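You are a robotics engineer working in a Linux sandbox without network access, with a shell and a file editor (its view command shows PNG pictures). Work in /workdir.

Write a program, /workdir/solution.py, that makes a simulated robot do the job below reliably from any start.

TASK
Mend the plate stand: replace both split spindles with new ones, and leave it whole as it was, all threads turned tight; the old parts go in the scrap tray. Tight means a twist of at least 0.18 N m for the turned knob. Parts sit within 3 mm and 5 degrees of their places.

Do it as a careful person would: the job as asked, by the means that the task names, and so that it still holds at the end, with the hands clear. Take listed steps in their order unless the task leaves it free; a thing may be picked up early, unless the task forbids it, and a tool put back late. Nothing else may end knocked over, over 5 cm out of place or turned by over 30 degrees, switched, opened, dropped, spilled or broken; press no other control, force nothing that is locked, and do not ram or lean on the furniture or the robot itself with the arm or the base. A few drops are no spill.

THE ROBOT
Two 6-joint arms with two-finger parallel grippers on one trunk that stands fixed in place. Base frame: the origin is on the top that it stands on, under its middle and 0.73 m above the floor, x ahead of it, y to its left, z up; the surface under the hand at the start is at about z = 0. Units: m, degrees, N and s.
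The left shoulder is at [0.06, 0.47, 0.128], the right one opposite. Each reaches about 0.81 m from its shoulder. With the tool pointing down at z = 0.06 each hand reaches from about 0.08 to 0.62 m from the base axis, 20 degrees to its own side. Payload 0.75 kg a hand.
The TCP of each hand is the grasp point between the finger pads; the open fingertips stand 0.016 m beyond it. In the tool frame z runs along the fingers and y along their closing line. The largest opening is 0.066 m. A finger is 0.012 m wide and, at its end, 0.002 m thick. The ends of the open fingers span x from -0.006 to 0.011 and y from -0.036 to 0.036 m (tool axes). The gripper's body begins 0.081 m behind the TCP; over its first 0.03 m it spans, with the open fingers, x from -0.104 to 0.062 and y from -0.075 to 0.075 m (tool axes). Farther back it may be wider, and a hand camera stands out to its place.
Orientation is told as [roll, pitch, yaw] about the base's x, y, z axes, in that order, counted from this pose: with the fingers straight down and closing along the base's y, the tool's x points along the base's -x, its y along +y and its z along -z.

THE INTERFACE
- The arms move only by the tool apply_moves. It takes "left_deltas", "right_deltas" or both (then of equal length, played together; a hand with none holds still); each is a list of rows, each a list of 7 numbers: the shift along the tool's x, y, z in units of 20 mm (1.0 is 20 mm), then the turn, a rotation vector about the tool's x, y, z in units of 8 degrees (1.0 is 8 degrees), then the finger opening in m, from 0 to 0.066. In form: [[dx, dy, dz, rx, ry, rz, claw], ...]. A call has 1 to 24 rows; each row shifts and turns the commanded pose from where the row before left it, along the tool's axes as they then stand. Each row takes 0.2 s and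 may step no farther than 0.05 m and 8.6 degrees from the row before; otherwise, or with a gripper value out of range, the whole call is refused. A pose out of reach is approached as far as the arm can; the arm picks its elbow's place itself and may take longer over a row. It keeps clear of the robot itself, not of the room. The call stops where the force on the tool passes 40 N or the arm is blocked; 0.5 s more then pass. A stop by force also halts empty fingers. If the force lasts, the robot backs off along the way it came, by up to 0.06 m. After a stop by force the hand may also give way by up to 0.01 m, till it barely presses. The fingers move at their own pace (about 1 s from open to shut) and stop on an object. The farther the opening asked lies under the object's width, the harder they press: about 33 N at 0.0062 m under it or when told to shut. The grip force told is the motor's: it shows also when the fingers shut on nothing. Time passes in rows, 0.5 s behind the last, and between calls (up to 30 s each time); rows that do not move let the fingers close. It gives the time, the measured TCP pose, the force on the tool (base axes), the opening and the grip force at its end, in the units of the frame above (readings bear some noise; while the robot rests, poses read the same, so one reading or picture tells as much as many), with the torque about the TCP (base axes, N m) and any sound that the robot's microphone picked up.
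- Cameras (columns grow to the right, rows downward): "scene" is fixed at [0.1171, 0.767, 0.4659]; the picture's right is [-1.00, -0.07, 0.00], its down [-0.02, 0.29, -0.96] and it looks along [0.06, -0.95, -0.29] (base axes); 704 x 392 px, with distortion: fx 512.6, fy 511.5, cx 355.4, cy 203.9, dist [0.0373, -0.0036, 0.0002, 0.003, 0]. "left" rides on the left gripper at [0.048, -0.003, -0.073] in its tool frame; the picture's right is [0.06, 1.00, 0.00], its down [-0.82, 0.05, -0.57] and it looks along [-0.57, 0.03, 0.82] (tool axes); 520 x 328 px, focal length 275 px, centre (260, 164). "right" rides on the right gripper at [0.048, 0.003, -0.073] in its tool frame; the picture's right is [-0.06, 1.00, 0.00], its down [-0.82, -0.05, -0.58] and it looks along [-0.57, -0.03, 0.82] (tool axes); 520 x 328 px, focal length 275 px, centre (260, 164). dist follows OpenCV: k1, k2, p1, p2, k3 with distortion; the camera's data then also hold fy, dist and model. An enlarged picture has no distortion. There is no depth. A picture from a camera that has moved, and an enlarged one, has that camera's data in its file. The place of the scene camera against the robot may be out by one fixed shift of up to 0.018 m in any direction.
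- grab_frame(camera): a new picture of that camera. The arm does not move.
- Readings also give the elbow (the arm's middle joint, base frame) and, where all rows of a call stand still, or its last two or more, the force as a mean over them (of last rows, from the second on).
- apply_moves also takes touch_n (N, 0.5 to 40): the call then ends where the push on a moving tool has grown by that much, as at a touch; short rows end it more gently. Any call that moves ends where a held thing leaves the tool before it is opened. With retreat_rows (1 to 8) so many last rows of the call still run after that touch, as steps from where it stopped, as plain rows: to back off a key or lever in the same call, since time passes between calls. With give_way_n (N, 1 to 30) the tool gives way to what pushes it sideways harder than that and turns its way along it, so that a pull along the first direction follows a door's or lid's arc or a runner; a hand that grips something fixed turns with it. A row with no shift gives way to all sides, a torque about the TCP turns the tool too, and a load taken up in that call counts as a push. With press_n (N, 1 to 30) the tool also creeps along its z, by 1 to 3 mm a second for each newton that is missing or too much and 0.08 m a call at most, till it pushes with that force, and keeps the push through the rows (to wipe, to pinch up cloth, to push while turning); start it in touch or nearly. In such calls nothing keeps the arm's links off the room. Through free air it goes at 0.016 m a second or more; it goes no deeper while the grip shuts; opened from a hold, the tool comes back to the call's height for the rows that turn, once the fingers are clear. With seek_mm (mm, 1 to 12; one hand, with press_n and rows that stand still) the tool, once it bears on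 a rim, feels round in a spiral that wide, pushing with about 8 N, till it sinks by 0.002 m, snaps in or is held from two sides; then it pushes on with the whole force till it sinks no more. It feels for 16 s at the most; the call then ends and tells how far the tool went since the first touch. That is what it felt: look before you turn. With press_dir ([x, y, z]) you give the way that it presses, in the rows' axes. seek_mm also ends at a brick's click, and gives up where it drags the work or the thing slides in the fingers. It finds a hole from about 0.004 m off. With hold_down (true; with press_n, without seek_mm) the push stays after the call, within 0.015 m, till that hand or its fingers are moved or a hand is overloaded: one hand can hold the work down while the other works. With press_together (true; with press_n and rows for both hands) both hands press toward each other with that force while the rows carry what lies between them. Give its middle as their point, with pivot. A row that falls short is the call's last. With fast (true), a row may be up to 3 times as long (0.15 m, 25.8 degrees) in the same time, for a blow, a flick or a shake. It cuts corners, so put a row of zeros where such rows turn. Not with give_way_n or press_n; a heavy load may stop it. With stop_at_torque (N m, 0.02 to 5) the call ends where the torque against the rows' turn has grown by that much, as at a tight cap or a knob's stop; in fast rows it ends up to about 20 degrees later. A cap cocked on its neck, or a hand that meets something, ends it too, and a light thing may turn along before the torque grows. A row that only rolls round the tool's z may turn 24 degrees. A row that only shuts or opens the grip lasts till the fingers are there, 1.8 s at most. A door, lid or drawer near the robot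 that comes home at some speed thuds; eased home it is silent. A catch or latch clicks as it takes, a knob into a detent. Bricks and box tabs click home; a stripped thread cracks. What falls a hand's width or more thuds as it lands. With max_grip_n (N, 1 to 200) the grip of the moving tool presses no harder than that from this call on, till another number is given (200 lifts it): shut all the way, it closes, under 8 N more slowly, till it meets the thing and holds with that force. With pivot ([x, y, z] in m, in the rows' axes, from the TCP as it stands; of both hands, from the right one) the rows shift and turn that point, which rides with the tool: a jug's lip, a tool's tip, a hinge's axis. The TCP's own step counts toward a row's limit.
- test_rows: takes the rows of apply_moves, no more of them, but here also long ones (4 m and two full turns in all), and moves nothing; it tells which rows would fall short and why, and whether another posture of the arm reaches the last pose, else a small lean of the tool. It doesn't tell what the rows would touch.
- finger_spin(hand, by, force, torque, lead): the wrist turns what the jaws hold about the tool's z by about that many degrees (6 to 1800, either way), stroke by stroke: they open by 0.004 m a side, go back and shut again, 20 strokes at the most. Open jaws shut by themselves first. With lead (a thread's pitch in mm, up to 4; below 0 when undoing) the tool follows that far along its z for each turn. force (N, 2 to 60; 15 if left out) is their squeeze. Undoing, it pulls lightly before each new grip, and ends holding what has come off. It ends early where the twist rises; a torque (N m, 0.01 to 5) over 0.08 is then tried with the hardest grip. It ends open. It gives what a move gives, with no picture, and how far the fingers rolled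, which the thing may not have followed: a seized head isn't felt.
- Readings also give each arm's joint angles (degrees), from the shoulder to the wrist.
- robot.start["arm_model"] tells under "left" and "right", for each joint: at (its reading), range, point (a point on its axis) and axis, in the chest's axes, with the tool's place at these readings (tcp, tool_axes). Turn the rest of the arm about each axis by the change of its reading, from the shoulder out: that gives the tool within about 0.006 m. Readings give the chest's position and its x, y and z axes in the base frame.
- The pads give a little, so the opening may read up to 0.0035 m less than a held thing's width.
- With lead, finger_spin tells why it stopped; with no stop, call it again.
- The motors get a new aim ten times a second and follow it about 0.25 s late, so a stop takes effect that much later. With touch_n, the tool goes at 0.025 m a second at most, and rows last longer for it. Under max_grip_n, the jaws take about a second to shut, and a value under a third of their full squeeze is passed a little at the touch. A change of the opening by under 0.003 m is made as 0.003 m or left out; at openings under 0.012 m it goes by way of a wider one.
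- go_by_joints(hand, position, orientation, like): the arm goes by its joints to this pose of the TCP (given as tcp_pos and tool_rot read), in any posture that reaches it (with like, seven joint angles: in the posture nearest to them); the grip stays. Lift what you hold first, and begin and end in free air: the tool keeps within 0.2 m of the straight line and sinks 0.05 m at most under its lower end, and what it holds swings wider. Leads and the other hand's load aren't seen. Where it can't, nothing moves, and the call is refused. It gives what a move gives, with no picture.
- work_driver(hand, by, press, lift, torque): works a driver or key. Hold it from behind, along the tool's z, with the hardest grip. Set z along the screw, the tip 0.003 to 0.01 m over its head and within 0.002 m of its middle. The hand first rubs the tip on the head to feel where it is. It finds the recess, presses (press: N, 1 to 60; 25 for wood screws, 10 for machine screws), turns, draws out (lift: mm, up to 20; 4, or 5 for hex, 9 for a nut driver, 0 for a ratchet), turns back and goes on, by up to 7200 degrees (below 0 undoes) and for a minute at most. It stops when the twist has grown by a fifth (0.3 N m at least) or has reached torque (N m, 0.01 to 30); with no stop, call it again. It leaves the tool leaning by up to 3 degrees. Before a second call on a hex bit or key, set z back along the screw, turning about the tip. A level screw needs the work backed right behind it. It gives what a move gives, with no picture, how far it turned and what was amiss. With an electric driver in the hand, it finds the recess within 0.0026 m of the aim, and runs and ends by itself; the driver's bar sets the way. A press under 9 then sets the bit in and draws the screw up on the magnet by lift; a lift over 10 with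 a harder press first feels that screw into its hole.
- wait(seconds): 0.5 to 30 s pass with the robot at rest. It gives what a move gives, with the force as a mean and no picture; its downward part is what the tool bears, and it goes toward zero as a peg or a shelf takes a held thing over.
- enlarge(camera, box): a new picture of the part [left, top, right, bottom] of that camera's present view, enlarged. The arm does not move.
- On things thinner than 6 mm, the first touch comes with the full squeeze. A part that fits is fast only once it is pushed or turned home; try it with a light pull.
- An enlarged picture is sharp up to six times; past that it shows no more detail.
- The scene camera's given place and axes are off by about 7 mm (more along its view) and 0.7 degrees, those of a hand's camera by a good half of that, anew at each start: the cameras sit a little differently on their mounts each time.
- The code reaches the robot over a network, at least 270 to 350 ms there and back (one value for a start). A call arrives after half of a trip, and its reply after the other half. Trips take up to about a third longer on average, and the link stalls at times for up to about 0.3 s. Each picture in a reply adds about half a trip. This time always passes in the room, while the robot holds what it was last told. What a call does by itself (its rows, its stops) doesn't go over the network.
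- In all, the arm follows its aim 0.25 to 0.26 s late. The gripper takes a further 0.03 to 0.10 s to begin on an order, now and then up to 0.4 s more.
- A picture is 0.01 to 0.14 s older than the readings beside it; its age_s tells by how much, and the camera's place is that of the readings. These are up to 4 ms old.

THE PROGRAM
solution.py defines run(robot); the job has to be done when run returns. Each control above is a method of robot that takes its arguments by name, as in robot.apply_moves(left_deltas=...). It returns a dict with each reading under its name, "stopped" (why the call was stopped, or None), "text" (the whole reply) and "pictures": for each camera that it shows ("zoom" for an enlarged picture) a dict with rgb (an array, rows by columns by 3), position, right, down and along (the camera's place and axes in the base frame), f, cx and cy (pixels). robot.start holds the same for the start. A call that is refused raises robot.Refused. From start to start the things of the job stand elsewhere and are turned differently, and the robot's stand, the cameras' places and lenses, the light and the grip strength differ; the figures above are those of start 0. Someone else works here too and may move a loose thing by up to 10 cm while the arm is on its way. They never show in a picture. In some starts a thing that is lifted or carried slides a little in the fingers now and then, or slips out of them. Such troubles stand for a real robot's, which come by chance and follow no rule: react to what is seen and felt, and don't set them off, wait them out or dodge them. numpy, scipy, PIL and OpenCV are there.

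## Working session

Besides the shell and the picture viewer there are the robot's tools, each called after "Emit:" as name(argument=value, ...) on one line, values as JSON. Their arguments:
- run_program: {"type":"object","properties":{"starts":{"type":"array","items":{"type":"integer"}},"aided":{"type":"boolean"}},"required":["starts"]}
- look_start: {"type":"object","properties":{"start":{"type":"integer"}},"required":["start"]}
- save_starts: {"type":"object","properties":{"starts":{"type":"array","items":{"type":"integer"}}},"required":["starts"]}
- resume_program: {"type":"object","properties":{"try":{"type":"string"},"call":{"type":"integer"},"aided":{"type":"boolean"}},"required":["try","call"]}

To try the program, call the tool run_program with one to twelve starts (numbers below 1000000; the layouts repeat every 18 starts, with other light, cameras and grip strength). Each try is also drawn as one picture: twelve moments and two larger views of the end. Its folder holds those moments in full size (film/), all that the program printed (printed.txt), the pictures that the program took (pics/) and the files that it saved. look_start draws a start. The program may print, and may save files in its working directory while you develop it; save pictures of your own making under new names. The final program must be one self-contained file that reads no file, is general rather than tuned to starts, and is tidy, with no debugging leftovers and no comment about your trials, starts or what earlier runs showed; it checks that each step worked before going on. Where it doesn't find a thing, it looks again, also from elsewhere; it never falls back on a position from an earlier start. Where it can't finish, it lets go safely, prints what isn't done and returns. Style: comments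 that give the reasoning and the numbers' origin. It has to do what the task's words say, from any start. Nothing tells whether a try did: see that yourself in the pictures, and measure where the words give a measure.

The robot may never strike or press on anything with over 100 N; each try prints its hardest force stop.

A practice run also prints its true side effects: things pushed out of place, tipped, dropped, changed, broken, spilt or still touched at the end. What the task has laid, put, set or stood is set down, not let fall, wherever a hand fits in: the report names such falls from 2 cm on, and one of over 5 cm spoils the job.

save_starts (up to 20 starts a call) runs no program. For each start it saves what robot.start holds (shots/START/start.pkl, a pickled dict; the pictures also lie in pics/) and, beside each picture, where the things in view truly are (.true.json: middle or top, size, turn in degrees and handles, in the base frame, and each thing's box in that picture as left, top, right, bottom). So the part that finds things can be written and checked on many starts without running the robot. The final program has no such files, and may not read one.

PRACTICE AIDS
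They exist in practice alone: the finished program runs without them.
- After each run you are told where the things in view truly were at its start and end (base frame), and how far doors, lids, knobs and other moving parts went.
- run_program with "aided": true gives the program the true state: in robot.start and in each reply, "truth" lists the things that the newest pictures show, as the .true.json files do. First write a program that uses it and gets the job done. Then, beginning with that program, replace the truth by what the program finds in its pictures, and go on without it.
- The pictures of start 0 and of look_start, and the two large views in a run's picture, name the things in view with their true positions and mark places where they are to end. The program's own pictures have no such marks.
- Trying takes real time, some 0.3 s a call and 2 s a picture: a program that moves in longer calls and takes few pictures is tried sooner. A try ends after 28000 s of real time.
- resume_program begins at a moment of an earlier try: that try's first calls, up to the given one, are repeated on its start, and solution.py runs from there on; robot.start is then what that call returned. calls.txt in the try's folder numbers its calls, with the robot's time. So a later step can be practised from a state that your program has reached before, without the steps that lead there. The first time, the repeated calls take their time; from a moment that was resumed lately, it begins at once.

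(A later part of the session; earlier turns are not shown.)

```bash
cd /workdir; cat dev/src/c_shapes.py dev/src/d_vision.py
```

```text
# ------------------------------------------------------------------ shapes

# Colours as log(red / green), log(green / blue) and log(brightness), each less that of the table in
# the same picture, so that light and colour cast drop out. Means and spreads, measured in pictures.
TABLE, WOOD, DARK, PALE, RED, PAPER = range(6)
PAINTS = np.array([[(0, 0, -0.08), (0.03, 0.03, 0.28)], [(0.21, 0.15, -0.38), (0.06, 0.06, 0.38)],
                   [(0, -0.07, -0.95), (0.06, 0.08, 0.35)], [(-0.055, -0.095, 0.27), (0.025, 0.03, 0.17)],
                   [(0.65, -0.17, -0.75), (0.17, 0.06, 0.4)], [(-0.14, -0.2, 0.25), (0.04, 0.045, 0.3)],
                   [(0, -0.1, -0.4), (0.3, 0.3, 1)]], np.float32)           # the last is anything else


class Thing(Frame):
    """A rigid thing of boxes (two corners) and lathe-turned parts (x, y, profile of r and z), in mm.
    If `edged` boxes are given, only their edges are looked for. It lies on the table in one of its `rests`."""

    def __init__(self, filter_, name, boxes=(), lathes=(), edged=None, rests=(np.eye(4),), paint=WOOD):
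        super().__init__(filter_, None, np.eye(4), np.zeros(6))
        self.name, self.rests, self.paint, self.known = name, np.array(rests), paint, False
        self.boxes = np.array(boxes, float).reshape(-1, 2, 3) * MM
        self.lathes = [(np.array([x, y]) * MM, np.array(p, float) * MM) for x, y, p in lathes]
        hulls = [[[*(o - p[:, 0].max()), p[0, 1]], [*(o + p[:, 0].max()), p[-1, 1]]] for o, p in self.lathes]
        self.hulls = np.concatenate([self.boxes, np.reshape(hulls, (-1, 2, 3))])
        self.lo, self.hi = self.hulls[:, 0].min(0), self.hulls[:, 1].max(0)
        self.edged = self.boxes if edged is None else np.array(edged) * MM
        # Points well inside the thing: from any side, the picture has its paint there.
        rng = np.random.default_rng(0)
        self.core = np.vstack([a + (b - a) * rng.uniform(0.12, 0.88, (int(np.sqrt((b - a).max()) * 50), 3)) for a, b in self.edged]
                              + [[(*o, z) for z in np.arange(p[0, 1] + 0.008, p[-1, 1] - 0.006, 0.012)] for o, p in self.lathes])

    def put(self, parent, local, sigma):
        super().put(parent, local, sigma)
        self.known = True

    @property
    def middle(self):
        return apply(self.T, (self.lo + self.hi) / 2)

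    def corners(self):
        return np.array(list(itertools.product(*zip(self.lo, self.hi))))

    def outline(self, eye, step):
        """Points on the edges that face `eye`, `step` rad apart, each with its tangent, its outward
        normal and whether it borders on the background. All in the thing's own frame."""
        parts = []

        def add(points, tangents, normals, rim=True):
            parts.append(np.column_stack([points, *(np.broadcast_to(a, points.shape) for a in (tangents, normals)),
                                          np.full(len(points), rim)]))

        def along(length, distance):
            n = max(1, int(length / distance / step))
            return (np.arange(n) + 0.5) / n

        for box, a, i, j in itertools.product(self.edged, range(3), (0, 1), (0, 1)):
            u, v = (a + 1) % 3, (a + 2) % 3
            faces = (eye[u] > box[i, u]) == i, (eye[v] > box[j, v]) == j
            if any(faces):
                p, normal = box.mean(0), np.zeros(3)
                p[u], p[v], normal[u], normal[v] = box[i, u], box[j, v], 2 * i - 1, 2 * j - 1
                length = box[1, a] - box[0, a]
                t = along(length, np.linalg.norm(p - eye)) - 0.5
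                add(p + np.outer(t * length, np.eye(3)[a]), np.eye(3)[a], normal, not all(faces))
        for o, profile in self.lathes:
            rho, phi = np.hypot(*(eye[:2] - o)) + 1e-9, heading(eye[:2] - o)
            distance = np.hypot(rho, eye[2] - profile[:, 1].mean())
            runs = np.diff(profile, axis=0)
            slopes = unit(runs)
            for i, ((r, z), (dr, dz)) in enumerate(zip(profile, slopes)):
                grazing = (dz * r - dr * (z - eye[2])) / (dz * rho + 1e-12)
                if abs(grazing) < 1:                        # the two silhouette lines of this cone
                    rz = profile[i] + np.outer(along(np.hypot(*runs[i]), distance), runs[i])
                    for a in (phi + np.arccos(grazing), phi - np.arccos(grazing)):
                        out = np.array([np.cos(a), np.sin(a)])
                        add(np.column_stack([o + rz[:, :1] * out, rz[:, 1]]), [*(out * dr), dz], [*(out * dz), -dr])
                if i and r > 0 and slopes[i - 1, 0] * dz > slopes[i - 1, 1] * dr:   # a convex rim
                    a = phi + 2 * np.pi * along(2 * np.pi * r, distance * 0.8)
                    seen = [s[1] * (rho * np.cos(a - phi) - r) > s[0] * (eye[2] - z) for s in slopes[i - 1:i + 1]]
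                    a = a[seen[0] != seen[1]]
                    out, s = np.column_stack([np.cos(a), np.sin(a), 0 * a]), slopes[i - 1] + slopes[i]
                    add([*o, z] + r * out, np.cross(Z, out), out * s[1] - Z * s[0])
        parts = np.vstack(parts)
        return parts[:, :3], parts[:, 3:6], parts[:, 6:9], parts[:, 9] > 0

    def hides(self, eye, points, grow=-0.3 * MM):
        """Which of the points (own frame) the thing covers as seen from `eye`."""
        d = points - eye
        d[abs(d) < 1e-9] = 1e-9
        hidden = np.zeros(len(d), bool)

        def crosses(box, rays):
            t0, t1 = (box[0] - grow - eye) / rays, (box[1] + grow - eye) / rays
            enter, leave = np.minimum(t0, t1).max(1), np.maximum(t0, t1).min(1)
            return (enter < leave) & (enter < 1) & (leave > 0)

        for box in self.boxes:
            hidden |= crosses(box, d)
        for (o, profile), hull in zip(self.lathes, self.hulls[len(self.boxes):]):
            near = np.flatnonzero(crosses(hull, d))
            e, rays = eye[:2] - o, d[near]
            levels = np.linspace(profile[0, 1] + 2e-4, profile[-1, 1] - 2e-4, 24)
            closest = -(rays[:, :2] @ e) / (rays[:, :2]**2).sum(1)
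            t = np.clip(np.column_stack([closest, (levels - eye[2]) / rays[:, 2:]]), 0, 1)
            r = np.interp(eye[2] + t * rays[:, 2:], profile[:, 1], profile[:, 0], -1, -1)
            hidden[near] |= (np.hypot(e[0] + t * rays[:, :1], e[1] + t * rays[:, 1:2]) < r + grow).any(1)
        return hidden

    def distance(self, points, solid=False):
        """Distance of world points from the thing or, if `solid`, from the box around it; below zero inside."""
        p = apply(inv(self.T), points)[..., None, :]
        if solid:
            out = np.maximum(self.lo - p, p - self.hi)[..., 0, :]
            return np.linalg.norm(np.maximum(out, 0), axis=-1) + np.minimum(out.max(-1), 0)
        out, n = np.maximum(self.hulls[:, 0] - p, p - self.hulls[:, 1]), len(self.boxes)
        low, high = self.hulls[n:, 0, :2], self.hulls[n:, 1, :2]        # turned parts count as cylinders
        out[..., n:, 0] = np.linalg.norm(p[..., :2] - (low + high) / 2, axis=-1) - (high - low)[:, 0] / 2
        out[..., n:, 1] = -1
        return (np.linalg.norm(np.maximum(out, 0), axis=-1) + np.minimum(out.max(-1), 0)).min(-1)

    def balls(self):
        """A row of balls (x, y, z, r) that stands for a slim thing when it is carried."""
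        size = self.hi - self.lo
        r, axis = np.sort(size)[1] / 2, np.eye(3)[size.argmax()]
        steps = np.linspace(-1, 1, int(size.max() / r / 1.5) + 1) * (size.max() / 2 - r)
        return np.column_stack([(self.lo + self.hi) / 2 + np.outer(steps, axis), np.full(len(steps), r)])

    def footprint(self):
        """Points (x, y) spread over the rectangle that the thing stands on."""
        axes = [np.linspace(a, b, int((b - a) / 0.03) + 2) for a, b in zip(self.lo[:2], self.hi[:2])]
        return np.array(list(itertools.product(*axes)))


# Sizes in mm, measured from close pictures. The stand's x runs along it, y from front to back.
ROW_Y, POST_X, HOLE_X = -45, (-118, 118), (-70.5, -23.5, 23.5, 70.5)
SEAT_Z, BASE_Z, RAIL_Z, KNOB_Z, STUD_Z = 22, 36, 156, 176, 188
POST = [(0, 36), (10.5, 36), (10.5, 52), (8, 57), (10.3, 63), (8.3, 71), (10, 96), (8.3, 121), (10.3, 129), (8, 135),
        (10.5, 140), (10.5, 156), (0, 156)]
STUD = [(0, 156), (3, 156), (3, 188), (0, 188)]
DOWEL = [(0, 36), (5.5, 36), (5.5, 101), (0, 101)]
STAND = dict(
    boxes=[[(-140, -65, 12), (140, -25, 36)], [(-140, 25, 12), (140, 65, 36)], [(-126, -75, 0), (-102.5, 75, 12)],
           [(102.5, -75, 0), (126, 75, 12)], [(-135, 33.4, 101), (135, 57, 115)]],
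    lathes=[(x, ROW_Y, part) for x in POST_X for part in (POST, STUD)]
    + [(x, 45, DOWEL) for x in (-117.5, *HOLE_X, 117.5)])
RAIL = dict(boxes=[[(-135, -13, 0), (135, 13, 20)]])
KNOB = dict(lathes=[(0, 0, [(0, 0), (11, 0), (11, 4), (8.5, 8), (14.5, 14), (14.5, 26.3), (8, 33), (0, 35)])])
HALF_SPINDLE = [(0, 0), (3, 0), (4, 1.5), (4, 14), (6.5, 14), (6.5, 22), (4.8, 26), (6.2, 31), (5, 37), (6.5, 64)]
SPINDLE = dict(lathes=[(0, 0, HALF_SPINDLE + [(r, 148 - z) for r, z in HALF_SPINDLE[::-1]])])
BLOCK = dict(boxes=[[(-25, -50, 0), (25, 50, 22)]], paint=PALE)
TRAY = dict(boxes=[[(-42.5, -96, 0), (42.5, 96, 4)], [(-42.5, -96, 0), (-38, 96, 30)], [(38, -96, 0), (42.5, 96, 30)],
                   [(-42.5, -96, 0), (42.5, -90, 30)], [(-42.5, 90, 0), (42.5, 96, 30)]],
            edged=[[(-42.5, -96, 0), (42.5, 96, 30)]], paint=RED)
# The leaflet is a board that leans back by 30 degrees; the box behind its face covers its prop and foot.
LEAFLET = dict(boxes=[[(-210, 0, 0), (210, 170, 302)]], edged=[[(-210, 0, 0), (210, 1, 302)]],
               rests=[pose(4 * MM * Z, turn(0, -30 * DEG))], paint=PAPER)


# ------------------------------------------------------------------ vision

# A finger's outline in the tool's frame (mm; y counts from the pad), measured in the hand's own
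# pictures: up the near outer edge, over the tip and down the far inner edge. Then its knuckle.
FINGER = np.array([(16.75, 19.15, -25), (8.16, 1.69, 16.61), (8.16, 0.08, 16.61), (-1.68, 0, 16.45),
                   (-15.55, 3.82, -22)])
KNUCKLE = np.array([(31, 4, -46), (31, 80, -46)])
# Relative changes of red, green and blue become one of brightness and two of hue, so that the light
# does not matter. The woods differ little in hue, so hue counts more.
TONES = np.array([(1 / 3, 3, 0), (1 / 3, -3, 2), (1 / 3, 0, -2)], np.float32)


def finger(points, gap, side):
    return (points * MM + [0, gap / 2, 0]) * [1, side, 1]


class View:
    """One picture, with the frame of the camera that took it."""

    def __init__(self, picture, camera):
        self.camera, self.rgb, self.f = camera, picture["rgb"], picture["f"]
        self.centre = np.array([picture["cx"], picture["cy"]]) - 0.5
        self.size = np.array(self.rgb.shape[1::-1])
        if "dist" in picture:
            def matrix(fy):
                return np.array([[self.f, 0, self.centre[0]], [0, fy, self.centre[1]], [0, 0, 1]])
            self.rgb = cv2.undistort(self.rgb, matrix(picture["fy"]), np.array(picture["dist"]), None, matrix(self.f))
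        self.smooth = cv2.GaussianBlur(self.rgb.astype(np.float32), (0, 0), 0.7) + 12
        self.mask = np.zeros(self.rgb.shape[:2], np.uint8)      # the hand's own fingers
        self.balls = np.zeros((0, 4))                           # arms that may stand in the way
        self.T = camera.T

    def pixels(self, points):
        p = (np.asarray(points) - self.T[:3, 3]) @ self.T[:3, :3]
        return p[..., :2] / np.maximum(p[..., 2:], 1e-3) * self.f + self.centre

    def rays(self, pixels):
        d = (np.asarray(pixels, float) - self.centre) / self.f
        return unit(np.concatenate([d, np.ones_like(d[..., :1])], -1) @ self.T[:3, :3].T)

    def mask_fingers(self, tool, gap):
        for side in (-1, 1):
            blade = self.pixels(apply(tool, finger(FINGER, gap, side)))
            knuckle = self.pixels(apply(tool, finger(KNUCKLE, gap, side)))
            far = blade[4] + 2 * (blade[4] - blade[3])
            for shape in ([*blade[:4], far], [blade[0], *knuckle, [knuckle[1, 0], far[1]], far]):
                cv2.fillPoly(self.mask, [np.clip(shape, -3e4, 3e4).astype(np.int32)], 1)
        self.mask = cv2.dilate(self.mask, np.ones((9, 9)))

    def inside(self, u, border=3):
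        return (u > border).all(-1) & (u < self.size - 1 - border).all(-1)

    def visible(self, points, things):
        u = self.pixels(points)
        free = self.inside(u)
        free[free] = self.mask[u[free, 1].astype(int), u[free, 0].astype(int)] == 0
        eye = self.T[:3, 3]
        if len(self.balls):
            d, c = points[free] - eye, self.balls[:, :3] - eye
            t = np.clip(d @ c.T / (d * d).sum(1)[:, None], 0, 1)
            free[free] = (np.linalg.norm(t[..., None] * d[:, None] - c, axis=2) > self.balls[:, 3]).all(1)
        for thing in things:
            back = inv(thing.T)
            free[free] = ~thing.hides(apply(back, eye), apply(back, points[free]))
        return free

    def edges(self, things, others, step=5):
        """Where the things' edges should show: world points, pixels, normals and the thing's number."""
        self.T, parts = self.camera.T, []
        for number, thing in enumerate(things):
            T = thing.T
            points, tangents, normals, rim = thing.outline(apply(inv(T), self.T[:3, 3]), step / self.f)
            parts.append(np.column_stack([apply(T, points), tangents @ T[:3, :3].T, normals @ T[:3, :3].T, rim,
                                          np.full(len(rim), number)]))
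        parts = np.vstack(parts)
        parts = parts[self.visible(parts[:, :3], {*things, *others})]
        return self.project(parts[:, :3], parts[:, 3:6], parts[:, 6:9]) + (parts[:, 10].astype(int),)

    def project(self, points, tangents, normals):
        u = self.pixels(points)
        n = unit((self.pixels(points + 1e-4 * tangents) - u)[..., ::-1] * 1e4 * [1, -1])
        outward = ((self.pixels(points + 1e-4 * normals) - u) * n).sum(-1, keepdims=True) >= 0
        return points, u, np.where(outward, n, -n)

    def steps_across(self, u, n, reach):
        """The steps in tone within `reach` pixels along the normals: offsets, strengths, tone changes."""
        k, rgb = np.arange(-reach - 2, reach + 3), 0
        for aside in (-1.5, 0, 1.5):
            at = ((u + aside * n[:, ::-1] * [1, -1])[:, None] + k[:, None] * n[:, None]).astype(np.float32)
            rgb += cv2.remap(self.smooth, at[..., 0], at[..., 1], cv2.INTER_LINEAR, borderMode=cv2.BORDER_REPLICATE)
        slope, level = (rgb[:, 2:] - rgb[:, :-2]) / 2, rgb[:, 2:-2]
        changes = [s / level @ TONES for s in (slope[:, :-2], slope[:, 1:-1], slope[:, 2:])]
        a, b, c = np.linalg.norm(changes, axis=-1)
        offsets = k[2:-2] + np.clip(0.5 * (a - c) / np.minimum(a - 2 * b + c, -1e-9), -0.5, 0.5)
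        return offsets, np.where((b >= a) & (b > c), b, 0), changes[1]

    def agreement(self, things, others):
        """How many edge points of the things should show, and by how much more of them lie on a step in
        the picture than 4 pixels beside one: 0.4 to 0.8 for a right pose, mostly under 0.25 for a wrong one."""
        _, u, n, _ = self.edges(things, others)
        if len(u) < 8:
            return 0, 0
        offsets, strength, _ = self.steps_across(u, n, 6)
        strength = strength**2 / (strength**2 + 0.04**2)
        left, on, right = ((strength * np.exp(-0.5 * (offsets - aside)**2)).max(1).mean() for aside in (-4, 0, 4))
        return len(u), on - (left + right) / 2

    def sensitivity(self, points, n):
        """Pixels along the normal per small world shift and turn of the points."""
        R = self.T[:3, :3]
        p = (points - self.T[:3, 3]) @ R
        J = (np.column_stack([n, -(n * p[:, :2]).sum(1) / p[:, 2]]) * (self.f / p[:, 2:])) @ R.T
        return np.hstack([J, np.cross(points, J)])

    def edge_maps(self):
        """For eight directions, how much an edge that runs that way stands out near each pixel."""
        if not hasattr(self, "maps"):
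            tones = np.log(self.smooth) @ TONES
            gx, gy = cv2.Sobel(tones, -1, 1, 0) / 8, cv2.Sobel(tones, -1, 0, 1) / 8
            total, maps = (gx**2 + gy**2).sum(2), []
            for a in np.arange(8) * np.pi / 8:
                share = ((gx * np.cos(a) + gy * np.sin(a))**2).sum(2) / (total + 1e-9)
                m = (share**3 * total / (total + 0.04**2)).astype(np.float32)
                m = cv2.GaussianBlur(cv2.dilate(m, np.ones((3, 3))), (0, 0), 1.5)
                m -= cv2.blur(m, (21, 21))
                m[self.mask > 0] = m[[0, -1]] = m[:, [0, -1]] = 0
                maps.append(m)
            self.maps = np.array(maps)
        return self.maps

    def colours(self, u):
        rgb = np.log(self.smooth[u[..., 1].astype(int), u[..., 0].astype(int)])
        return np.stack([rgb[..., 0] - rgb[..., 1], rgb[..., 1] - rgb[..., 2], rgb.mean(-1)], -1)

    def table_colour(self, things):
        """The commonest colour where the table in front of the robot should show, or None."""
        spots = np.mgrid[4:43, -40:41, 0:1].reshape(3, -1).T * 0.01
        colours = self.colours(self.pixels(spots[self.visible(spots, things)]) + 0.5)
        if len(colours) > 40:
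            some = colours[::len(colours) // 40]
            alike = np.linalg.norm(some[:, None, :2] - colours[:, :2], axis=2) < 0.05
            return np.median(colours[alike[alike.sum(1).argmax()]], 0)

    def paints(self, u):
        """For pixels, how likely each of the paints is."""
        off = (self.colours(u + 0.5) - self.table)[..., None, :] - PAINTS[:, 0]
        odds = np.exp(-0.5 * ((off / PAINTS[:, 1])**2).sum(-1)) / PAINTS[:, 1].prod(1) + 1e-9
        return odds / odds.sum(-1, keepdims=True)

    def paints_on(self, thing, others):
        points = apply(thing.T, thing.core)
        return self.paints(self.pixels(points[self.visible(points, set(others) - {thing})]))

    def support(self, u, n):
        """Sum of the edge maps over the last axis of pixels and normals."""
        way = np.round(np.arctan2(n[..., 1], n[..., 0]) * 8 / np.pi).astype(int) % 8
        u = np.clip(np.round(u), 0, self.size - 1).astype(int)
        return self.edge_maps()[way, u[..., 1], u[..., 0]].sum(-1)


def match(offsets, strength, H, z, sigma):
    """Softly pair edge points with the steps in the picture and solve for the whitened errors `z`."""
    dz = np.zeros_like(z)
    for _ in range(5):
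        fit = strength * np.exp(-0.5 * ((offsets - (H @ dz)[:, None]) / sigma)**2)
        total = fit.sum(1)
        target, weight = (fit * offsets).sum(1) / (total + 1e-9), total / (total + 0.15)
        # Neighbouring points on an edge err alike, so each counts as half a measurement.
        weighted = H.T * weight * 0.5 / sigma**2
        information = weighted @ H + np.eye(len(z))
        dz = np.linalg.solve(information, weighted @ target - z)
    return dz, information, weight


def calibrate_camera(view, tool, gap):
    """Find how a hand's camera sits on its mount from the outline of the dark fingers."""
    filter_ = tool.filter
    S = filter_.root()
    z = np.zeros(S.shape[1])
    for reach, sigma in ((36, 16), (24, 9), (14, 5), (8, 2.5), (4, 1.2), (3, 0.7), (3, 0.6)):
        view.T, parts = view.camera.T, []
        for side, (i, count, start, end) in itertools.product((-1, 1), ((0, 20, .3, .97), (2, 5, .2, .8), (3, 24, .03, .95))):
            a, b = apply(tool.T, finger(FINGER[i:i + 2], gap, side))
            outward = tool.T[:3, :3] @ ([1, side, 0] if i == 0 else [0, -side, 0])
            parts.append(view.project(a + np.outer(np.linspace(start, end, count), b - a), b - a, outward))
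        points, u, n = map(np.vstack, zip(*parts))
        points, u, n = (a[view.inside(u)] for a in (points, u, n))
        offsets, strength, slope = view.steps_across(u, n, reach)
        strength = np.where(slope[..., 0] > 0, strength, 0)**2
        H = view.sensitivity(points, n) @ (tool.jacobian() - view.camera.jacobian()) @ S
        dz, information, weight = match(offsets, strength / (strength + 0.1**2), H, z, sigma)
        z += dz
        filter_.correct(S @ dz)
    filter_.P = S @ np.linalg.solve(information, S.T)
    return weight.mean()


def align(view, things, others, S, rng):
    """Where the filter is too unsure to pair edges one by one: draw likely errors, keep those under
    which the edges lie best on the picture's, and draw again around them."""
    points, u, n, owner = view.edges(things, others, step=7)
    if len(u) < 8:
        return np.zeros(S.shape[1])
    H, camera = np.zeros((len(u), 2, S.shape[1])), view.camera.jacobian()
    for number, thing in enumerate(things):
        mine, A = owner == number, (thing.jacobian() - camera) @ S
        for axis in (0, 1):
            H[mine, axis] = view.sensitivity(points[mine], np.tile(np.eye(2)[axis], (mine.sum(), 1))) @ A
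    U, size, V = np.linalg.svd(H.reshape(2 * len(u), -1) / np.sqrt(len(u)), full_matrices=False)
    keep = size > 0.8                                   # the errors that move the edges by about a pixel
    if size[0] < 2:
        return np.zeros(S.shape[1])
    modes = (U * size)[:, keep].T * np.sqrt(len(u))
    best, reach = np.zeros((1, keep.sum())), np.full(keep.sum(), 1.3)
    for count in (6000, 2400, 1600, 1000, 600):
        draws = best[rng.integers(len(best), size=count)] + rng.normal(size=(count, keep.sum())) * reach
        draws = np.vstack([best, draws])
        score = np.concatenate([view.support(u + (d @ modes).reshape(len(d), -1, 2), n)
                                for d in np.array_split(draws, 8)]) / len(u) - 0.002 * (draws**2).sum(1)
        best = draws[np.argsort(-score)[:count // 100]]
        reach = np.minimum(reach * 0.75, count / 1000 / size[keep])
    return V[keep].T @ best[0]


def fit_edges(view, things, others, rng):
    """Refine the filter until the things' edges lie on the picture's."""
    filter_ = view.camera.filter
    S = filter_.root()
    z = align(view, things, others, S, rng)
    filter_.correct(S @ z)
    for sigma in (3.5, 2.2, 1.4, 0.9, 0.9):
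        points, u, n, owner = view.edges(things, others)
        if len(u) < 8:
            return
        offsets, strength, _ = view.steps_across(u, n, int(2.2 * sigma + 2))
        J, camera = view.sensitivity(points, n), view.camera.jacobian()
        H = np.zeros((len(u), len(z)))
        for number, thing in enumerate(things):
            H[owner == number] = J[owner == number] @ ((thing.jacobian() - camera) @ S)
        dz, information, _ = match(offsets, strength**2 / (strength**2 + 0.025**2), H, z, sigma)
        z += dz
        filter_.correct(S @ dz)
    filter_.P = S @ np.linalg.solve(information, S.T)
    view.T = view.camera.T


def search(view, group, others, centre, reach, rng):
    """The best few poses on the table, within `reach` of `centre`, for a thing and what stands on it.
    They are judged by its paint, bare table around it, the edges that show from above, and by how much
    of the paint in the picture it accounts for. The table may seem too high or low to a camera."""
    thing, view.T = group[0], view.camera.T
    pixels = np.stack(np.meshgrid(*(np.arange(0, size, 2) for size in view.size)), -1).reshape(-1, 2)
    rays = view.rays(pixels)
    ground = view.T[:3, 3] + rays * view.T[2, 3] / np.maximum(-rays[:, 2:], 0.1)
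    paints, shown = view.paints(pixels), view.visible(ground, others)
    # Walls look like paper and bright table like the block, so these two go by their wooden drawings and spindles.
    mass = (paints[:, WOOD if thing.paint in (PAPER, PALE) else thing.paint] > 0.8) * shown + 1e-9
    spots = rng.choice(pixels, 40, p=mass / mass.sum()).astype(np.float32)
    paints[~shown] = 0.25                                   # hidden: neither for nor against
    paints = cv2.GaussianBlur(paints.astype(np.float32).reshape((view.size[1] + 1) // 2, -1, len(PAINTS)), (0, 0), 0.8)
    slop = np.sqrt(view.camera.doubt(np.array([*centre[:2], 0]))[2, 2])
    found = []
    for rest in thing.rests:
        core, rims = [], []
        for part in group:
            T = rest @ inv(thing.T) @ part.T
            core.append(np.column_stack([apply(T, part.core), np.full(len(part.core), part.paint)]))
            eye = apply(inv(T), Z)
            points, tangents = part.outline(eye, 0.005)[:2]
            rims.append(np.hstack([apply(T, points), apply(T, points + MM * tangents)])[~part.hides(eye, points)])
        core, rims = (rng.permutation(np.vstack(a))[:70] for a in (core, rims))
        corners = apply(rest, thing.corners())[:, :2]
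        around = turn(2, np.arange(16) * np.pi / 8)[..., 0]
        around[:, :2] = corners.mean(0) + (np.ptp(corners, axis=0) / 2 + 0.012) * np.clip(around[:, :2] * 1.5, -1, 1)
        points = np.vstack([core[:, :3], around, rims[:, :3], rims[:, 3:]]).astype(np.float32)
        paint, n = np.r_[core[:, 3], [TABLE] * 16].astype(int), len(core)
        spacing = 0.008 + 0.05 * np.linalg.norm(np.ptp(core[:, :3], axis=0))

        def score(draws):
            M = (inv(view.T) @ flat(*draws.T))[:, :3].astype(np.float32)
            p = points @ np.swapaxes(M[..., :3], 1, 2) + M[:, None, :, 3]
            scale = view.f / np.maximum(p[..., 2:], 1e-3)
            u = p[..., :2] * scale + view.centre.astype(np.float32)
            cell = np.clip(u[:, :n + 16], 0, view.size - 1).astype(int) // 2
            hits = paints[cell[..., 1], cell[..., 0], paint]
            inner, (on, beyond) = hits[:, :n].mean(1), np.split(u[:, n + 16:], 2, 1)
            total, fair = inner.copy(), inner > np.quantile(inner, 0.85 * (len(draws) > 1000))
            edges = view.support(on[fair], (beyond - on)[fair, :, ::-1] * [1, -1]) / len(rims)
            gaps = (spots**2).sum(1) - 2 * u[fair, :n] @ spots.T + (u[fair, :n]**2 - (spacing * scale[fair, :n])**2 / 2).sum(2)[..., None]
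            total[fair] += 0.4 * hits[fair, n:].mean(1) + inner[fair] * 2.5 * edges + (gaps.min(1) < 0).mean(1)
            return total - 0.02 * (draws[:, 3] / slop)**2

        draws = rng.uniform(-1, 1, (int(8000 + 1.6e5 * reach**2), 4)) * [reach, reach, np.pi, slop] + [*centre[:2], 0, 0]
        for step in (0.015, 0.01, 0.007, 0.004, 0.002, 0.001):
            scores = np.concatenate([score(d) for d in np.array_split(draws, len(draws) // 2000 + 3)])
            order, best = np.argsort(-scores)[:2000], []
            while len(order) and len(best) < 20:            # the best draw of each neighbourhood
                best.append(order[0])
                off = draws[order] - draws[order[0]]
                order = order[(np.hypot(*off[:, :2].T) > 0.025 + slop) | (np.cos(off[:, 2]) < 0.9)]
            best, scores = draws[best], scores[best]
            shifts = rng.normal(size=(2400 // len(best), *best.shape)) * step * [1, 1, 8, 0]
            sight = (best - [*view.T[:2, 3], 0, view.T[2, 3]]) * [1, 1, 0, 1] / view.T[2, 3]
            shifts += sight * rng.normal(size=(*shifts.shape[:2], 1)) * min(slop, 2 * step)
            draws = np.vstack([best, *(best + shifts)])
        found += zip(scores, flat(*best.T) @ rest)
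    return sorted(found, key=lambda f: -f[0])[:3]
```

```bash
cd /workdir; cat dev/src/e_arm.py dev/src/f_world.py
```

```text
# ------------------------------------------------------------------- an arm

OPEN = 0.066
# Balls (x, y, z, r in mm, tool frame) that cover a finger, y from its pad, and the gripper's body.
FINGER_BALLS = np.array([(1, 2, 13, 3.5), (6, 2, 13, 3.5), (-2, 4, 3, 5.5), (7, 4, 3, 5.5), (-5, 7, -9, 7.5), (8, 7, -9, 7.5),
                         (-7, 11, -23, 10), (9, 11, -23, 10), (-8, 14, -42, 16), (14, 14, -42, 16), (6, 12, -62, 26)])
BODY_BALLS = np.array([(x, y, -104, 24) for x in (-82, -50, -18, 12, 40) for y in (-52, -17, 17, 52)]
                      + [(48, 0, -80, 14), (-70, 0, -140, 35), (0, 0, -150, 48), (0, 0, -200, 45)])


def camera_pose(picture):
    axes = np.column_stack([picture["right"], picture["down"], picture["along"]])
    return pose(picture["position"], Rotation.from_matrix(axes).as_matrix())


class Lag:
    """How far each joint rests from its command: an offset, a sag with the links' weight, and friction
    against the way it last moved. Learnt as the arm moves, from values seen on small test steps."""
    SCATTER = np.array([0.09, 0.11, 0.13, 0.1, 0.15, 0.14]) * DEG      # the joints stick and slip by this much

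    def __init__(self):
        self.mean = np.array([(0, 0, 0.28), (0, -0.14, 0.5), (0, -0.17, 0.48), (0, 0, 0.15), (0, 0, 0.2), (0, 0, 0.3)]) * DEG
        self.P = np.tile(np.diag([0.5, 0.1, 0.12])**2, (6, 1, 1)) * DEG**2

    @staticmethod
    def terms(q, way):
        return np.column_stack([np.ones(6), weight_torque(q), way])

    def __call__(self, q, way):
        return (self.terms(q, way) * self.mean).sum(1)

    def learn(self, q, way, lag, travel):
        """Returns the offsets found: by so much the command is not where it was believed to be."""
        self.P[:, 0, 0] += (0.01 * travel)**2 + (0.02 * DEG)**2
        h = self.terms(q, way)
        Ph = np.einsum("jab,jb->ja", self.P, h)
        gain = Ph / ((h * Ph).sum(1) + self.SCATTER**2)[:, None] * abs(way)[:, None]
        self.mean += gain * (lag - self(q, way))[:, None]
        self.P -= gain[:, :, None] * Ph[:, None, :]
        offsets, self.mean[:, 0] = self.mean[:, 0].copy(), 0
        return offsets

    def forget_offsets(self):
        self.P[:, 0, 0] += (0.5 * DEG)**2


class Arm:
    """Moves one hand to true poses. It plans in the joints, where friction and sag can be undone."""

    def __init__(self, world, name):
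        self.world, self.robot, self.name = world, world.robot, name
        side = 1 if name == "left" else -1
        self.shoulder = pose((0.06, 0.47 * side, 0.128))
        # Joint ranges with a margin. The first joint meets the trunk at 78 degrees inwards, and an
        # upper arm that leans far back may touch the room behind the shoulder.
        swing = (-76.5, 65) if side > 0 else (-65, 76.5)
        self.limits = np.array([swing, (-40, 67), (18, 165), (-170, 170), (12, 123), (-170, 170)]).T * DEG
        self.base = Frame(world.filter, None, self.shoulder, spread(4, 1))
        self.joints = Joints(world.filter, self.base)
        self.tool = Frame(world.filter, self.joints, np.eye(4), np.zeros(6))    # what the model misses here
        self.lag = Lag()
        self.held, self.grip = None, OPEN
        self.read(self.robot.start)
        mount = inv(self.reading) @ camera_pose(self.robot.start["pictures"][name])
        self.camera = Frame(world.filter, self.tool, mount, spread((3, 3, 5), 0.3))
        self.anchor()

    @property
    def T(self):
        return self.tool.T

    @property
    def q_true(self):
        return self.joints.true(self.q)

    def read(self, reply):
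        def value(key):
            return np.array(reply[f"{self.name}_{key}"])
        R = Rotation.from_euler("xyz", value("tool_rot"), degrees=True).as_matrix() @ DOWN
        self.reading = pose(value("tcp_pos"), R)
        self.gap, self.squeeze = float(value("finger_gap")), float(value("grip_force"))
        self.force, self.torque = value("ft_force"), value("ft_torque")
        self.q = inverse(inv(self.shoulder) @ self.reading)
        # What the arm's model misses (0.7 mm, 0.3 degrees) changes as the joints move, over some 15 degrees.
        kept = np.exp(-np.linalg.norm(self.q - self.joints.q) / (15 * DEG))
        P, k = self.world.filter.P, self.tool.k
        P[k, :] *= kept
        P[:, k] *= kept
        self.tool.local = between(np.eye(4), self.tool.local, kept)
        self.tool.loosen(spread(0.7, 0.3) * np.sqrt(1 - kept**2))
        self.joints.q = self.q

    def solve(self, T):
        """The true joint angles for a true tool pose."""
        return inverse(inv(self.base.T) @ T @ inv(self.tool.local))

    def slack(self, q):
        """How far true joint angles keep from their limits; below zero out of reach."""
        read = q - self.joints.local[:6]
        return np.nan_to_num(np.minimum(read - self.limits[0], self.limits[1] - read).min(-1), nan=-1)

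    def balls(self, q, gap, load=()):
        """World balls (..., n, 4) that cover the arm at true joint angles `q`, with `load` in its hand."""
        fingers = [(FINGER_BALLS * MM + [0, gap / 2, 0, 0]) * [1, side, 1, 1] for side in (-1, 1)]
        hand = np.vstack([*fingers, BODY_BALLS * MM, np.reshape(load, (-1, 4))])
        elbow, wrist, _, _, D, _ = chain(q)
        points = wrist[..., None, :] + (hand[:, :3] + HAND * Z) @ np.swapaxes(D, -1, -2)
        links = [elbow * t for t in (0.6, 0.8, 1)] + [elbow + (wrist - elbow) * t for t in (0.2, 0.4, 0.6, 0.8)]
        points = apply(self.base.T, np.concatenate([points, np.stack(links, -2)], -2))
        radii = np.r_[hand[:, 3], [0.045] * len(links)]
        return np.concatenate([points, np.broadcast_to(radii[:, None], points.shape[:-1] + (1,))], -1)

    def load(self, thing=None, grasp=None):
        """The balls of a thing held with `grasp` (its pose in the tool's frame); by default of what is held."""
        if thing is None:
            if self.held is None:
                return ()
            thing, grasp = self.held, self.held.local
        balls = thing.balls()
        return np.column_stack([apply(grasp, balls[:, :3]), balls[:, 3]])

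    def send(self, rows, **options):
        """Returns whether all rows ran."""
        for i in range(0, len(rows), 24):
            reply = self.robot.apply_moves(**{f"{self.name}_deltas": rows[i:i + 24]}, **options)
            ran = not reply["stopped"] and "short" not in reply["text"]
            self.world.read(reply)
            if not ran:
                self.anchor()
            self.world.check_grips()
            if not ran:
                return False
        return True

    def row(self, before):
        step = inv(before) @ forward(self.command)
        return np.r_[step[:3, 3] / 0.02, rotvec(step[:3, :3]) / (8 * DEG), self.grip].tolist()

    def play(self, path, touching=False, **options):
        """Send joint readings to pass through, one a row, each with the lag added that it will meet.
        While `touching` something, the joints' lag tells of the push and is not learnt from.
        Returns whether all rows ran."""
        start, rows, way = self.q, [], np.zeros(6)
        for q in path:
            moves = abs(q - self.aim) > 0.03 * DEG
            way, self.aim = np.where(moves, np.sign(q - self.aim), way), np.where(moves, q, self.aim)
            before = forward(self.command)
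            self.command = self.aim + self.lag(self.aim, way)
            rows.append(self.row(before))
        self.resting = False
        if not self.send(rows, **options):
            return False
        if not touching:
            self.command = self.command - self.lag.learn(self.q, way, self.command - self.q, np.linalg.norm(self.q - start))
            self.aim = self.q
        return True

    def anchor(self):
        """At the start and after a stop, the command is only known from the readings."""
        self.aim, self.command, self.resting = self.q, self.q + self.lag(self.q, np.zeros(6)), True
        self.lag.forget_offsets()

    def rows(self, corners, step):
        """Joint readings along straight joint-space legs, close enough for one row each."""
        path = []
        for a, b in zip(corners, corners[1:]):
            fine = [forward(q) for q in np.linspace(a, b, 9)]
            size = np.max([apart(A, B) for A, B in zip(fine, fine[1:])], 0) * 8
            path += list(np.linspace(a, b, int(max(size[0] / step, size[1] / (5.5 * DEG))) + 2)[1:])
        return [self.joints.reading(q) for q in path]

    def line(self, T, step=0.02, **options):
        """Move the tool straight to a true pose."""
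        start = self.T
        distance, turned = apart(start, T)
        count = int(max(distance / step, turned / (5.5 * DEG))) + 1
        path = self.solve(np.array([between(start, T, t) for t in np.arange(1, count + 1) / count]))
        if self.slack(path).min() < -1.5 * DEG:
            raise Trouble(f"the {self.name} hand cannot reach that far")
        return self.play([self.joints.reading(q) for q in path], **options)

    def settle(self, T, tolerance=0.6 * MM, points=((0, 0, 0),), tries=8):
        """Creep up on a true pose until the `points` (tool frame) are within the tolerance; height counts
        half. Each joint that moves scatters anew, so only those are moved that are worth it."""
        for attempt in range(tries + 1):
            A, at = self.joints.jacobian()[:, self.joints.k][:, :6], apply(self.T, points)
            weight = np.array([1, 1, 0.5]) / np.sqrt(len(at))
            J = np.vstack([(A[:3] + np.cross(A[3:].T, p).T) * weight[:, None] for p in at] + [0.04 * A[3:]])
            miss = np.r_[((apply(T, points) - at) * weight).ravel(), 0.04 * rotvec(T[:3, :3] @ self.T[:3, :3].T)]
            if np.linalg.norm(miss) < tolerance or attempt == tries:
                return np.linalg.norm(miss)
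            options = []
            for used in map(np.array, itertools.islice(itertools.product((False, True), repeat=6), 1, None)):
                step = np.zeros(6)
                step[used] = np.linalg.lstsq(J[:, used], miss, rcond=None)[0]
                options.append((((miss - J @ step)**2).sum() + 0.5 * ((J * Lag.SCATTER * used)**2).sum(), step))
            self.play([self.q + min(options, key=lambda o: o[0])[1]])

    def rest(self, grip=None):
        """Put the command in the middle of the joints' friction; at its edge the arm creeps by up to
        0.5 mm a second. Then open or shut the fingers, if asked."""
        if self.resting and grip in (None, self.grip):
            return
        before, self.aim = forward(self.command), self.q
        self.command = self.q + self.lag(self.q, np.zeros(6))
        rows = [self.row(before)]
        if grip is not None:
            self.grip = grip
            rows.append(self.row(forward(self.command)))
        self.send(rows)
        self.resting = True

    def roll(self, by, **options):
        """Turn the last joint alone; rows that only roll may take 24 degrees."""
        count = int(abs(by) / (23 * DEG)) + 1
        self.command = self.command + [0, 0, 0, 0, 0, by]
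        ran = self.send([[0, 0, 0, 0, 0, by / count / (8 * DEG), self.grip]] * count, **options)
        self.aim = self.q
        return ran

    def room(self, T, gap, load=(), ignore=()):
        """For true tool poses, the room in m around the fingers, and around the rest of the arm; for that
        also 8 mm count for each degree that the joints keep from their limits. Below zero a pose is barred."""
        q, n = self.solve(T).reshape(-1, 6), 2 * len(FINGER_BALLS)
        room = np.repeat(self.slack(q)[:, None] * 8 * MM / DEG, 2, 1)
        able = np.flatnonzero(room[:, 1] > 0)
        for some in np.array_split(able, len(able) // 400 + 1) if len(able) else ():
            each = self.world.clearance(self, q[some], gap, load, ignore)
            room[some] = np.column_stack([each[:, :n].min(1), np.minimum(room[some, 1], each[:, n:].min(1))])
        return room.reshape(T.shape[:-2] + (2,))

    def travel(self, T, margin=0.025):
        """Go round everything that is known to a true pose."""
        for _ in range(3):
            goal = self.solve(T)
            if self.slack(goal) < -1.5 * DEG:
                raise Trouble(f"the {self.name} hand cannot reach that place")
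            if self.play(self.rows(self.route(goal, margin), 0.03 if self.held else 0.038)):
                return
        raise Trouble(f"the {self.name} arm is held up on its way")

    def route(self, goal, margin):
        """Corners of a free path in the joints: two random trees grow together, then shortcuts are taken."""
        start, rng, load, gap = self.q_true, self.world.rng, self.load(), max(self.gap, self.grip)
        weights = np.array([0.5, 0.5, 0.4, 0.2, 0.25, 0.12])          # about m of travel per rad
        ends = np.array([start, goal])
        room = self.world.clearance(self, ends, gap, load).min(1)

        def free(a, b):
            q = np.linspace(a, b, int(np.linalg.norm((a - b) * weights) / 0.012) + 2)
            # Close to its two ends a path need be no freer than they are.
            away = np.linalg.norm((q[:, None] - ends) * weights, axis=2)
            need = np.minimum(margin, (room - 0.002 + 0.15 * away).min(1))
            return (self.world.clearance(self, q, gap, load).min(1) >= need).all()

        path, trees = [start, goal], ([[start]], [[goal]])
        for attempt in itertools.count():
            if attempt == 0 and free(start, goal):
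                return path
            if attempt > 600:
                raise Trouble(f"no free way for the {self.name} arm")
            mine, other = trees[attempt % 2], trees[1 - attempt % 2]
            branch = mine[rng.integers(len(mine))]
            q = branch[-1] + rng.normal(size=6) * rng.uniform(0.02, 0.1) / weights + [0, -0.1, -0.05, 0, 0, 0]
            q = np.clip(q, *(self.limits + self.joints.local[:6]))
            if free(branch[-1], q):
                mine.append(branch + [q])
                nearest = min(other, key=lambda b: np.linalg.norm((b[-1] - q) * weights))
                if free(q, nearest[-1]):
                    path = (mine[-1] + nearest[::-1])[::-1 if attempt % 2 else 1]
                    break
        for _ in range(40):
            s = np.sort(rng.uniform(0, len(path) - 1, 2))
            i, j = s.astype(int)
            a, b = (path[k] + (t - k) * (path[k + 1] - path[k]) for k, t in zip((i, j), s))
            if i < j and free(a, b):
                path = path[:i + 1] + [a, b] + path[j + 1:]
        corners = [start]
        while len(path) > 1:
            path = path[next((k for k in range(len(path) - 1, 1, -1) if free(path[0], path[k])), 1):]
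            corners.append(path[0])
        return corners


# ---------------------------------------------------------------- the world

ON_TABLE = np.array([1, 1, 0, 0, 0, 1])         # a thing that stands on the table can only slide and turn


class World:
    """The robot, its cameras and the things."""

    def __init__(self, robot):
        self.robot, self.filter, self.rng = robot, Filter(), np.random.default_rng(0)
        self.arms = [Arm(self, name) for name in ("left", "right")]
        self.scene = Frame(self.filter, None, camera_pose(robot.start["pictures"]["scene"]), spread(10, 1))
        self.things, self.floor = [], 0.27
        self.stand, self.rail = self.add("plate stand", STAND), self.add("top rail", RAIL)
        self.knobs = [self.add("knob", KNOB) for _ in POST_X]
        self.row = [self.add("spindle", SPINDLE) for _ in HOLE_X]
        self.block, self.tray = self.add("spindle block", BLOCK), self.add("scrap tray", TRAY)
        self.spares = [self.add("new spindle", SPINDLE) for _ in range(2)]
        self.leaflet = self.add("leaflet", LEAFLET)
        # The robot's own fixtures as balls: the arms' pedestals, and a pole that leans back from the origin.
        self.fixtures = np.array([(0.06, y, z, 0.11 - z / 4) for y in (-0.47, 0.47) for z in (0, 0.06, 0.12)] + [(0, 0, 0.01, 0.045)]
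                                 + [(-0.35 * z, 0, z, 0.025) for z in np.arange(0.03, 0.7, 0.03)])

    def add(self, name, shape):
        self.things.append(Thing(self.filter, name, **shape))
        return self.things[-1]

    def read(self, reply):
        for arm in self.arms:
            arm.read(reply)

    def check_grips(self):
        for arm in self.arms:
            if arm.held and arm.gap < 0.004:
                thing, arm.held = arm.held, None
                thing.attach(None)
                thing.known = False
                raise Slipped(f"the {thing.name} slipped out of the {arm.name} hand")

    def riders(self, thing):
        """The thing and all that stands on it."""
        return [t for t in self.things if thing in (t, t.parent)]

    def other(self, arm):
        return self.arms[1 - self.arms.index(arm)]

    def clearance(self, arm, q, gap, load=(), ignore=()):
        """The room around each of the arm's balls at the true joint angles `q`. Until the tall things
        have been found, all that lies below their tops counts as taken."""
        balls = arm.balls(q, gap, load)
        points, radii = balls[..., :3], balls[..., 3]
        room = points[..., 2] - self.floor * (np.linalg.norm(points - arm.base.p, axis=-1) > 0.25)
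        low, high = points.reshape(-1, 3).min(0) - 0.15, points.reshape(-1, 3).max(0) + 0.15
        for thing in self.things:
            if thing.known and thing is not arm.held and thing not in ignore:
                corners = apply(thing.T, thing.corners())
                near = ((points > corners.min(0) - 0.1) & (points < corners.max(0) + 0.1)).all(-1)
                room[near] = np.minimum(room[near], thing.distance(points[near]))
        other = self.other(arm)
        obstacles = np.vstack([self.fixtures, other.balls(other.q_true, other.gap) + [0, 0, 0, 0.015]])
        for ball in obstacles[((obstacles[:, :3] > low) & (obstacles[:, :3] < high)).all(1)]:
            room = np.minimum(room, np.linalg.norm(points - ball[:3], axis=-1) - ball[3])
        return room - radii

    def view(self, arm=None, box=None, picture=None):
        """A picture from an arm's camera or the scene camera, enlarged if a box is given."""
        name = arm.name if arm else "scene"
        if picture is None:
            for each in self.arms:
                each.rest()
        if picture is None and box is None:
            picture = self.robot.grab_frame(camera=name)["pictures"][name]
        elif picture is None:
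            picture = self.robot.enlarge(camera=name, box=[int(b) for b in box])["pictures"]["zoom"]
        view = View(picture, arm.camera if arm else self.scene)
        view.balls = np.vstack([self.fixtures] + [a.balls(a.q_true, a.gap) for a in self.arms if a is not arm])
        if arm:
            view.mask_fingers(arm.T, arm.gap)
        return view

    def fit(self, view, things):
        return fit_edges(view, [t for t in things if t.known],
                         [t for t in self.things if t.known and t is not self.leaflet], self.rng)

    def look(self, arm=None, box=None):
        view = self.view(arm, box)
        return self.fit(view, [t for t in self.things if t is not self.leaflet])

    def vantages(self, arm, targets, distance, elevation, count):
        """Free tool poses from which the arm's camera faces one of the targets, within the given ranges
        of distance (m) and elevation (degrees). Each comes with an empty view from there."""
        n, rng, other = 12000, self.rng, self.other(arm)
        bearing = turn(2, rng.uniform(-np.pi, np.pi, n)) @ turn(1, -rng.uniform(*elevation, n) * DEG)
        # The target goes about 15 degrees above the picture's middle, where the fingers leave most free.
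        R = (bearing @ turn(1, -np.pi / 2) @ turn(2, rng.uniform(-np.pi, np.pi, n))
             @ turn(1, rng.normal(0, 6 * DEG, n)) @ turn(0, rng.normal(-15 * DEG, 3 * DEG, n)))
        cameras = pose(rng.choice(targets, n) + bearing[..., 0] * rng.uniform(*distance, (n, 1)), R)
        tools = cameras @ inv(arm.camera.local)
        # The room beside the table is not known, so the hand stays between the shoulders.
        free = np.flatnonzero((arm.slack(arm.solve(tools)) > 3 * DEG) & (abs(cameras[:, 1, 3]) < 0.46))[:10 * count]
        free = free[arm.room(tools[free], arm.grip, arm.load()).min(1) > 0.025][:count]
        view = View(dict(rgb=np.zeros((328, 520, 3), np.uint8), f=275, cx=260, cy=164), arm.camera)
        view.mask_fingers(arm.T, arm.grip)
        view.balls = np.vstack([self.fixtures, other.balls(other.q_true, other.gap)])
        for k in free:
            view.T = cameras[k]
            yield tools[k], view

    @property
    def known(self):
        return [thing for thing in self.things if thing.known]
```

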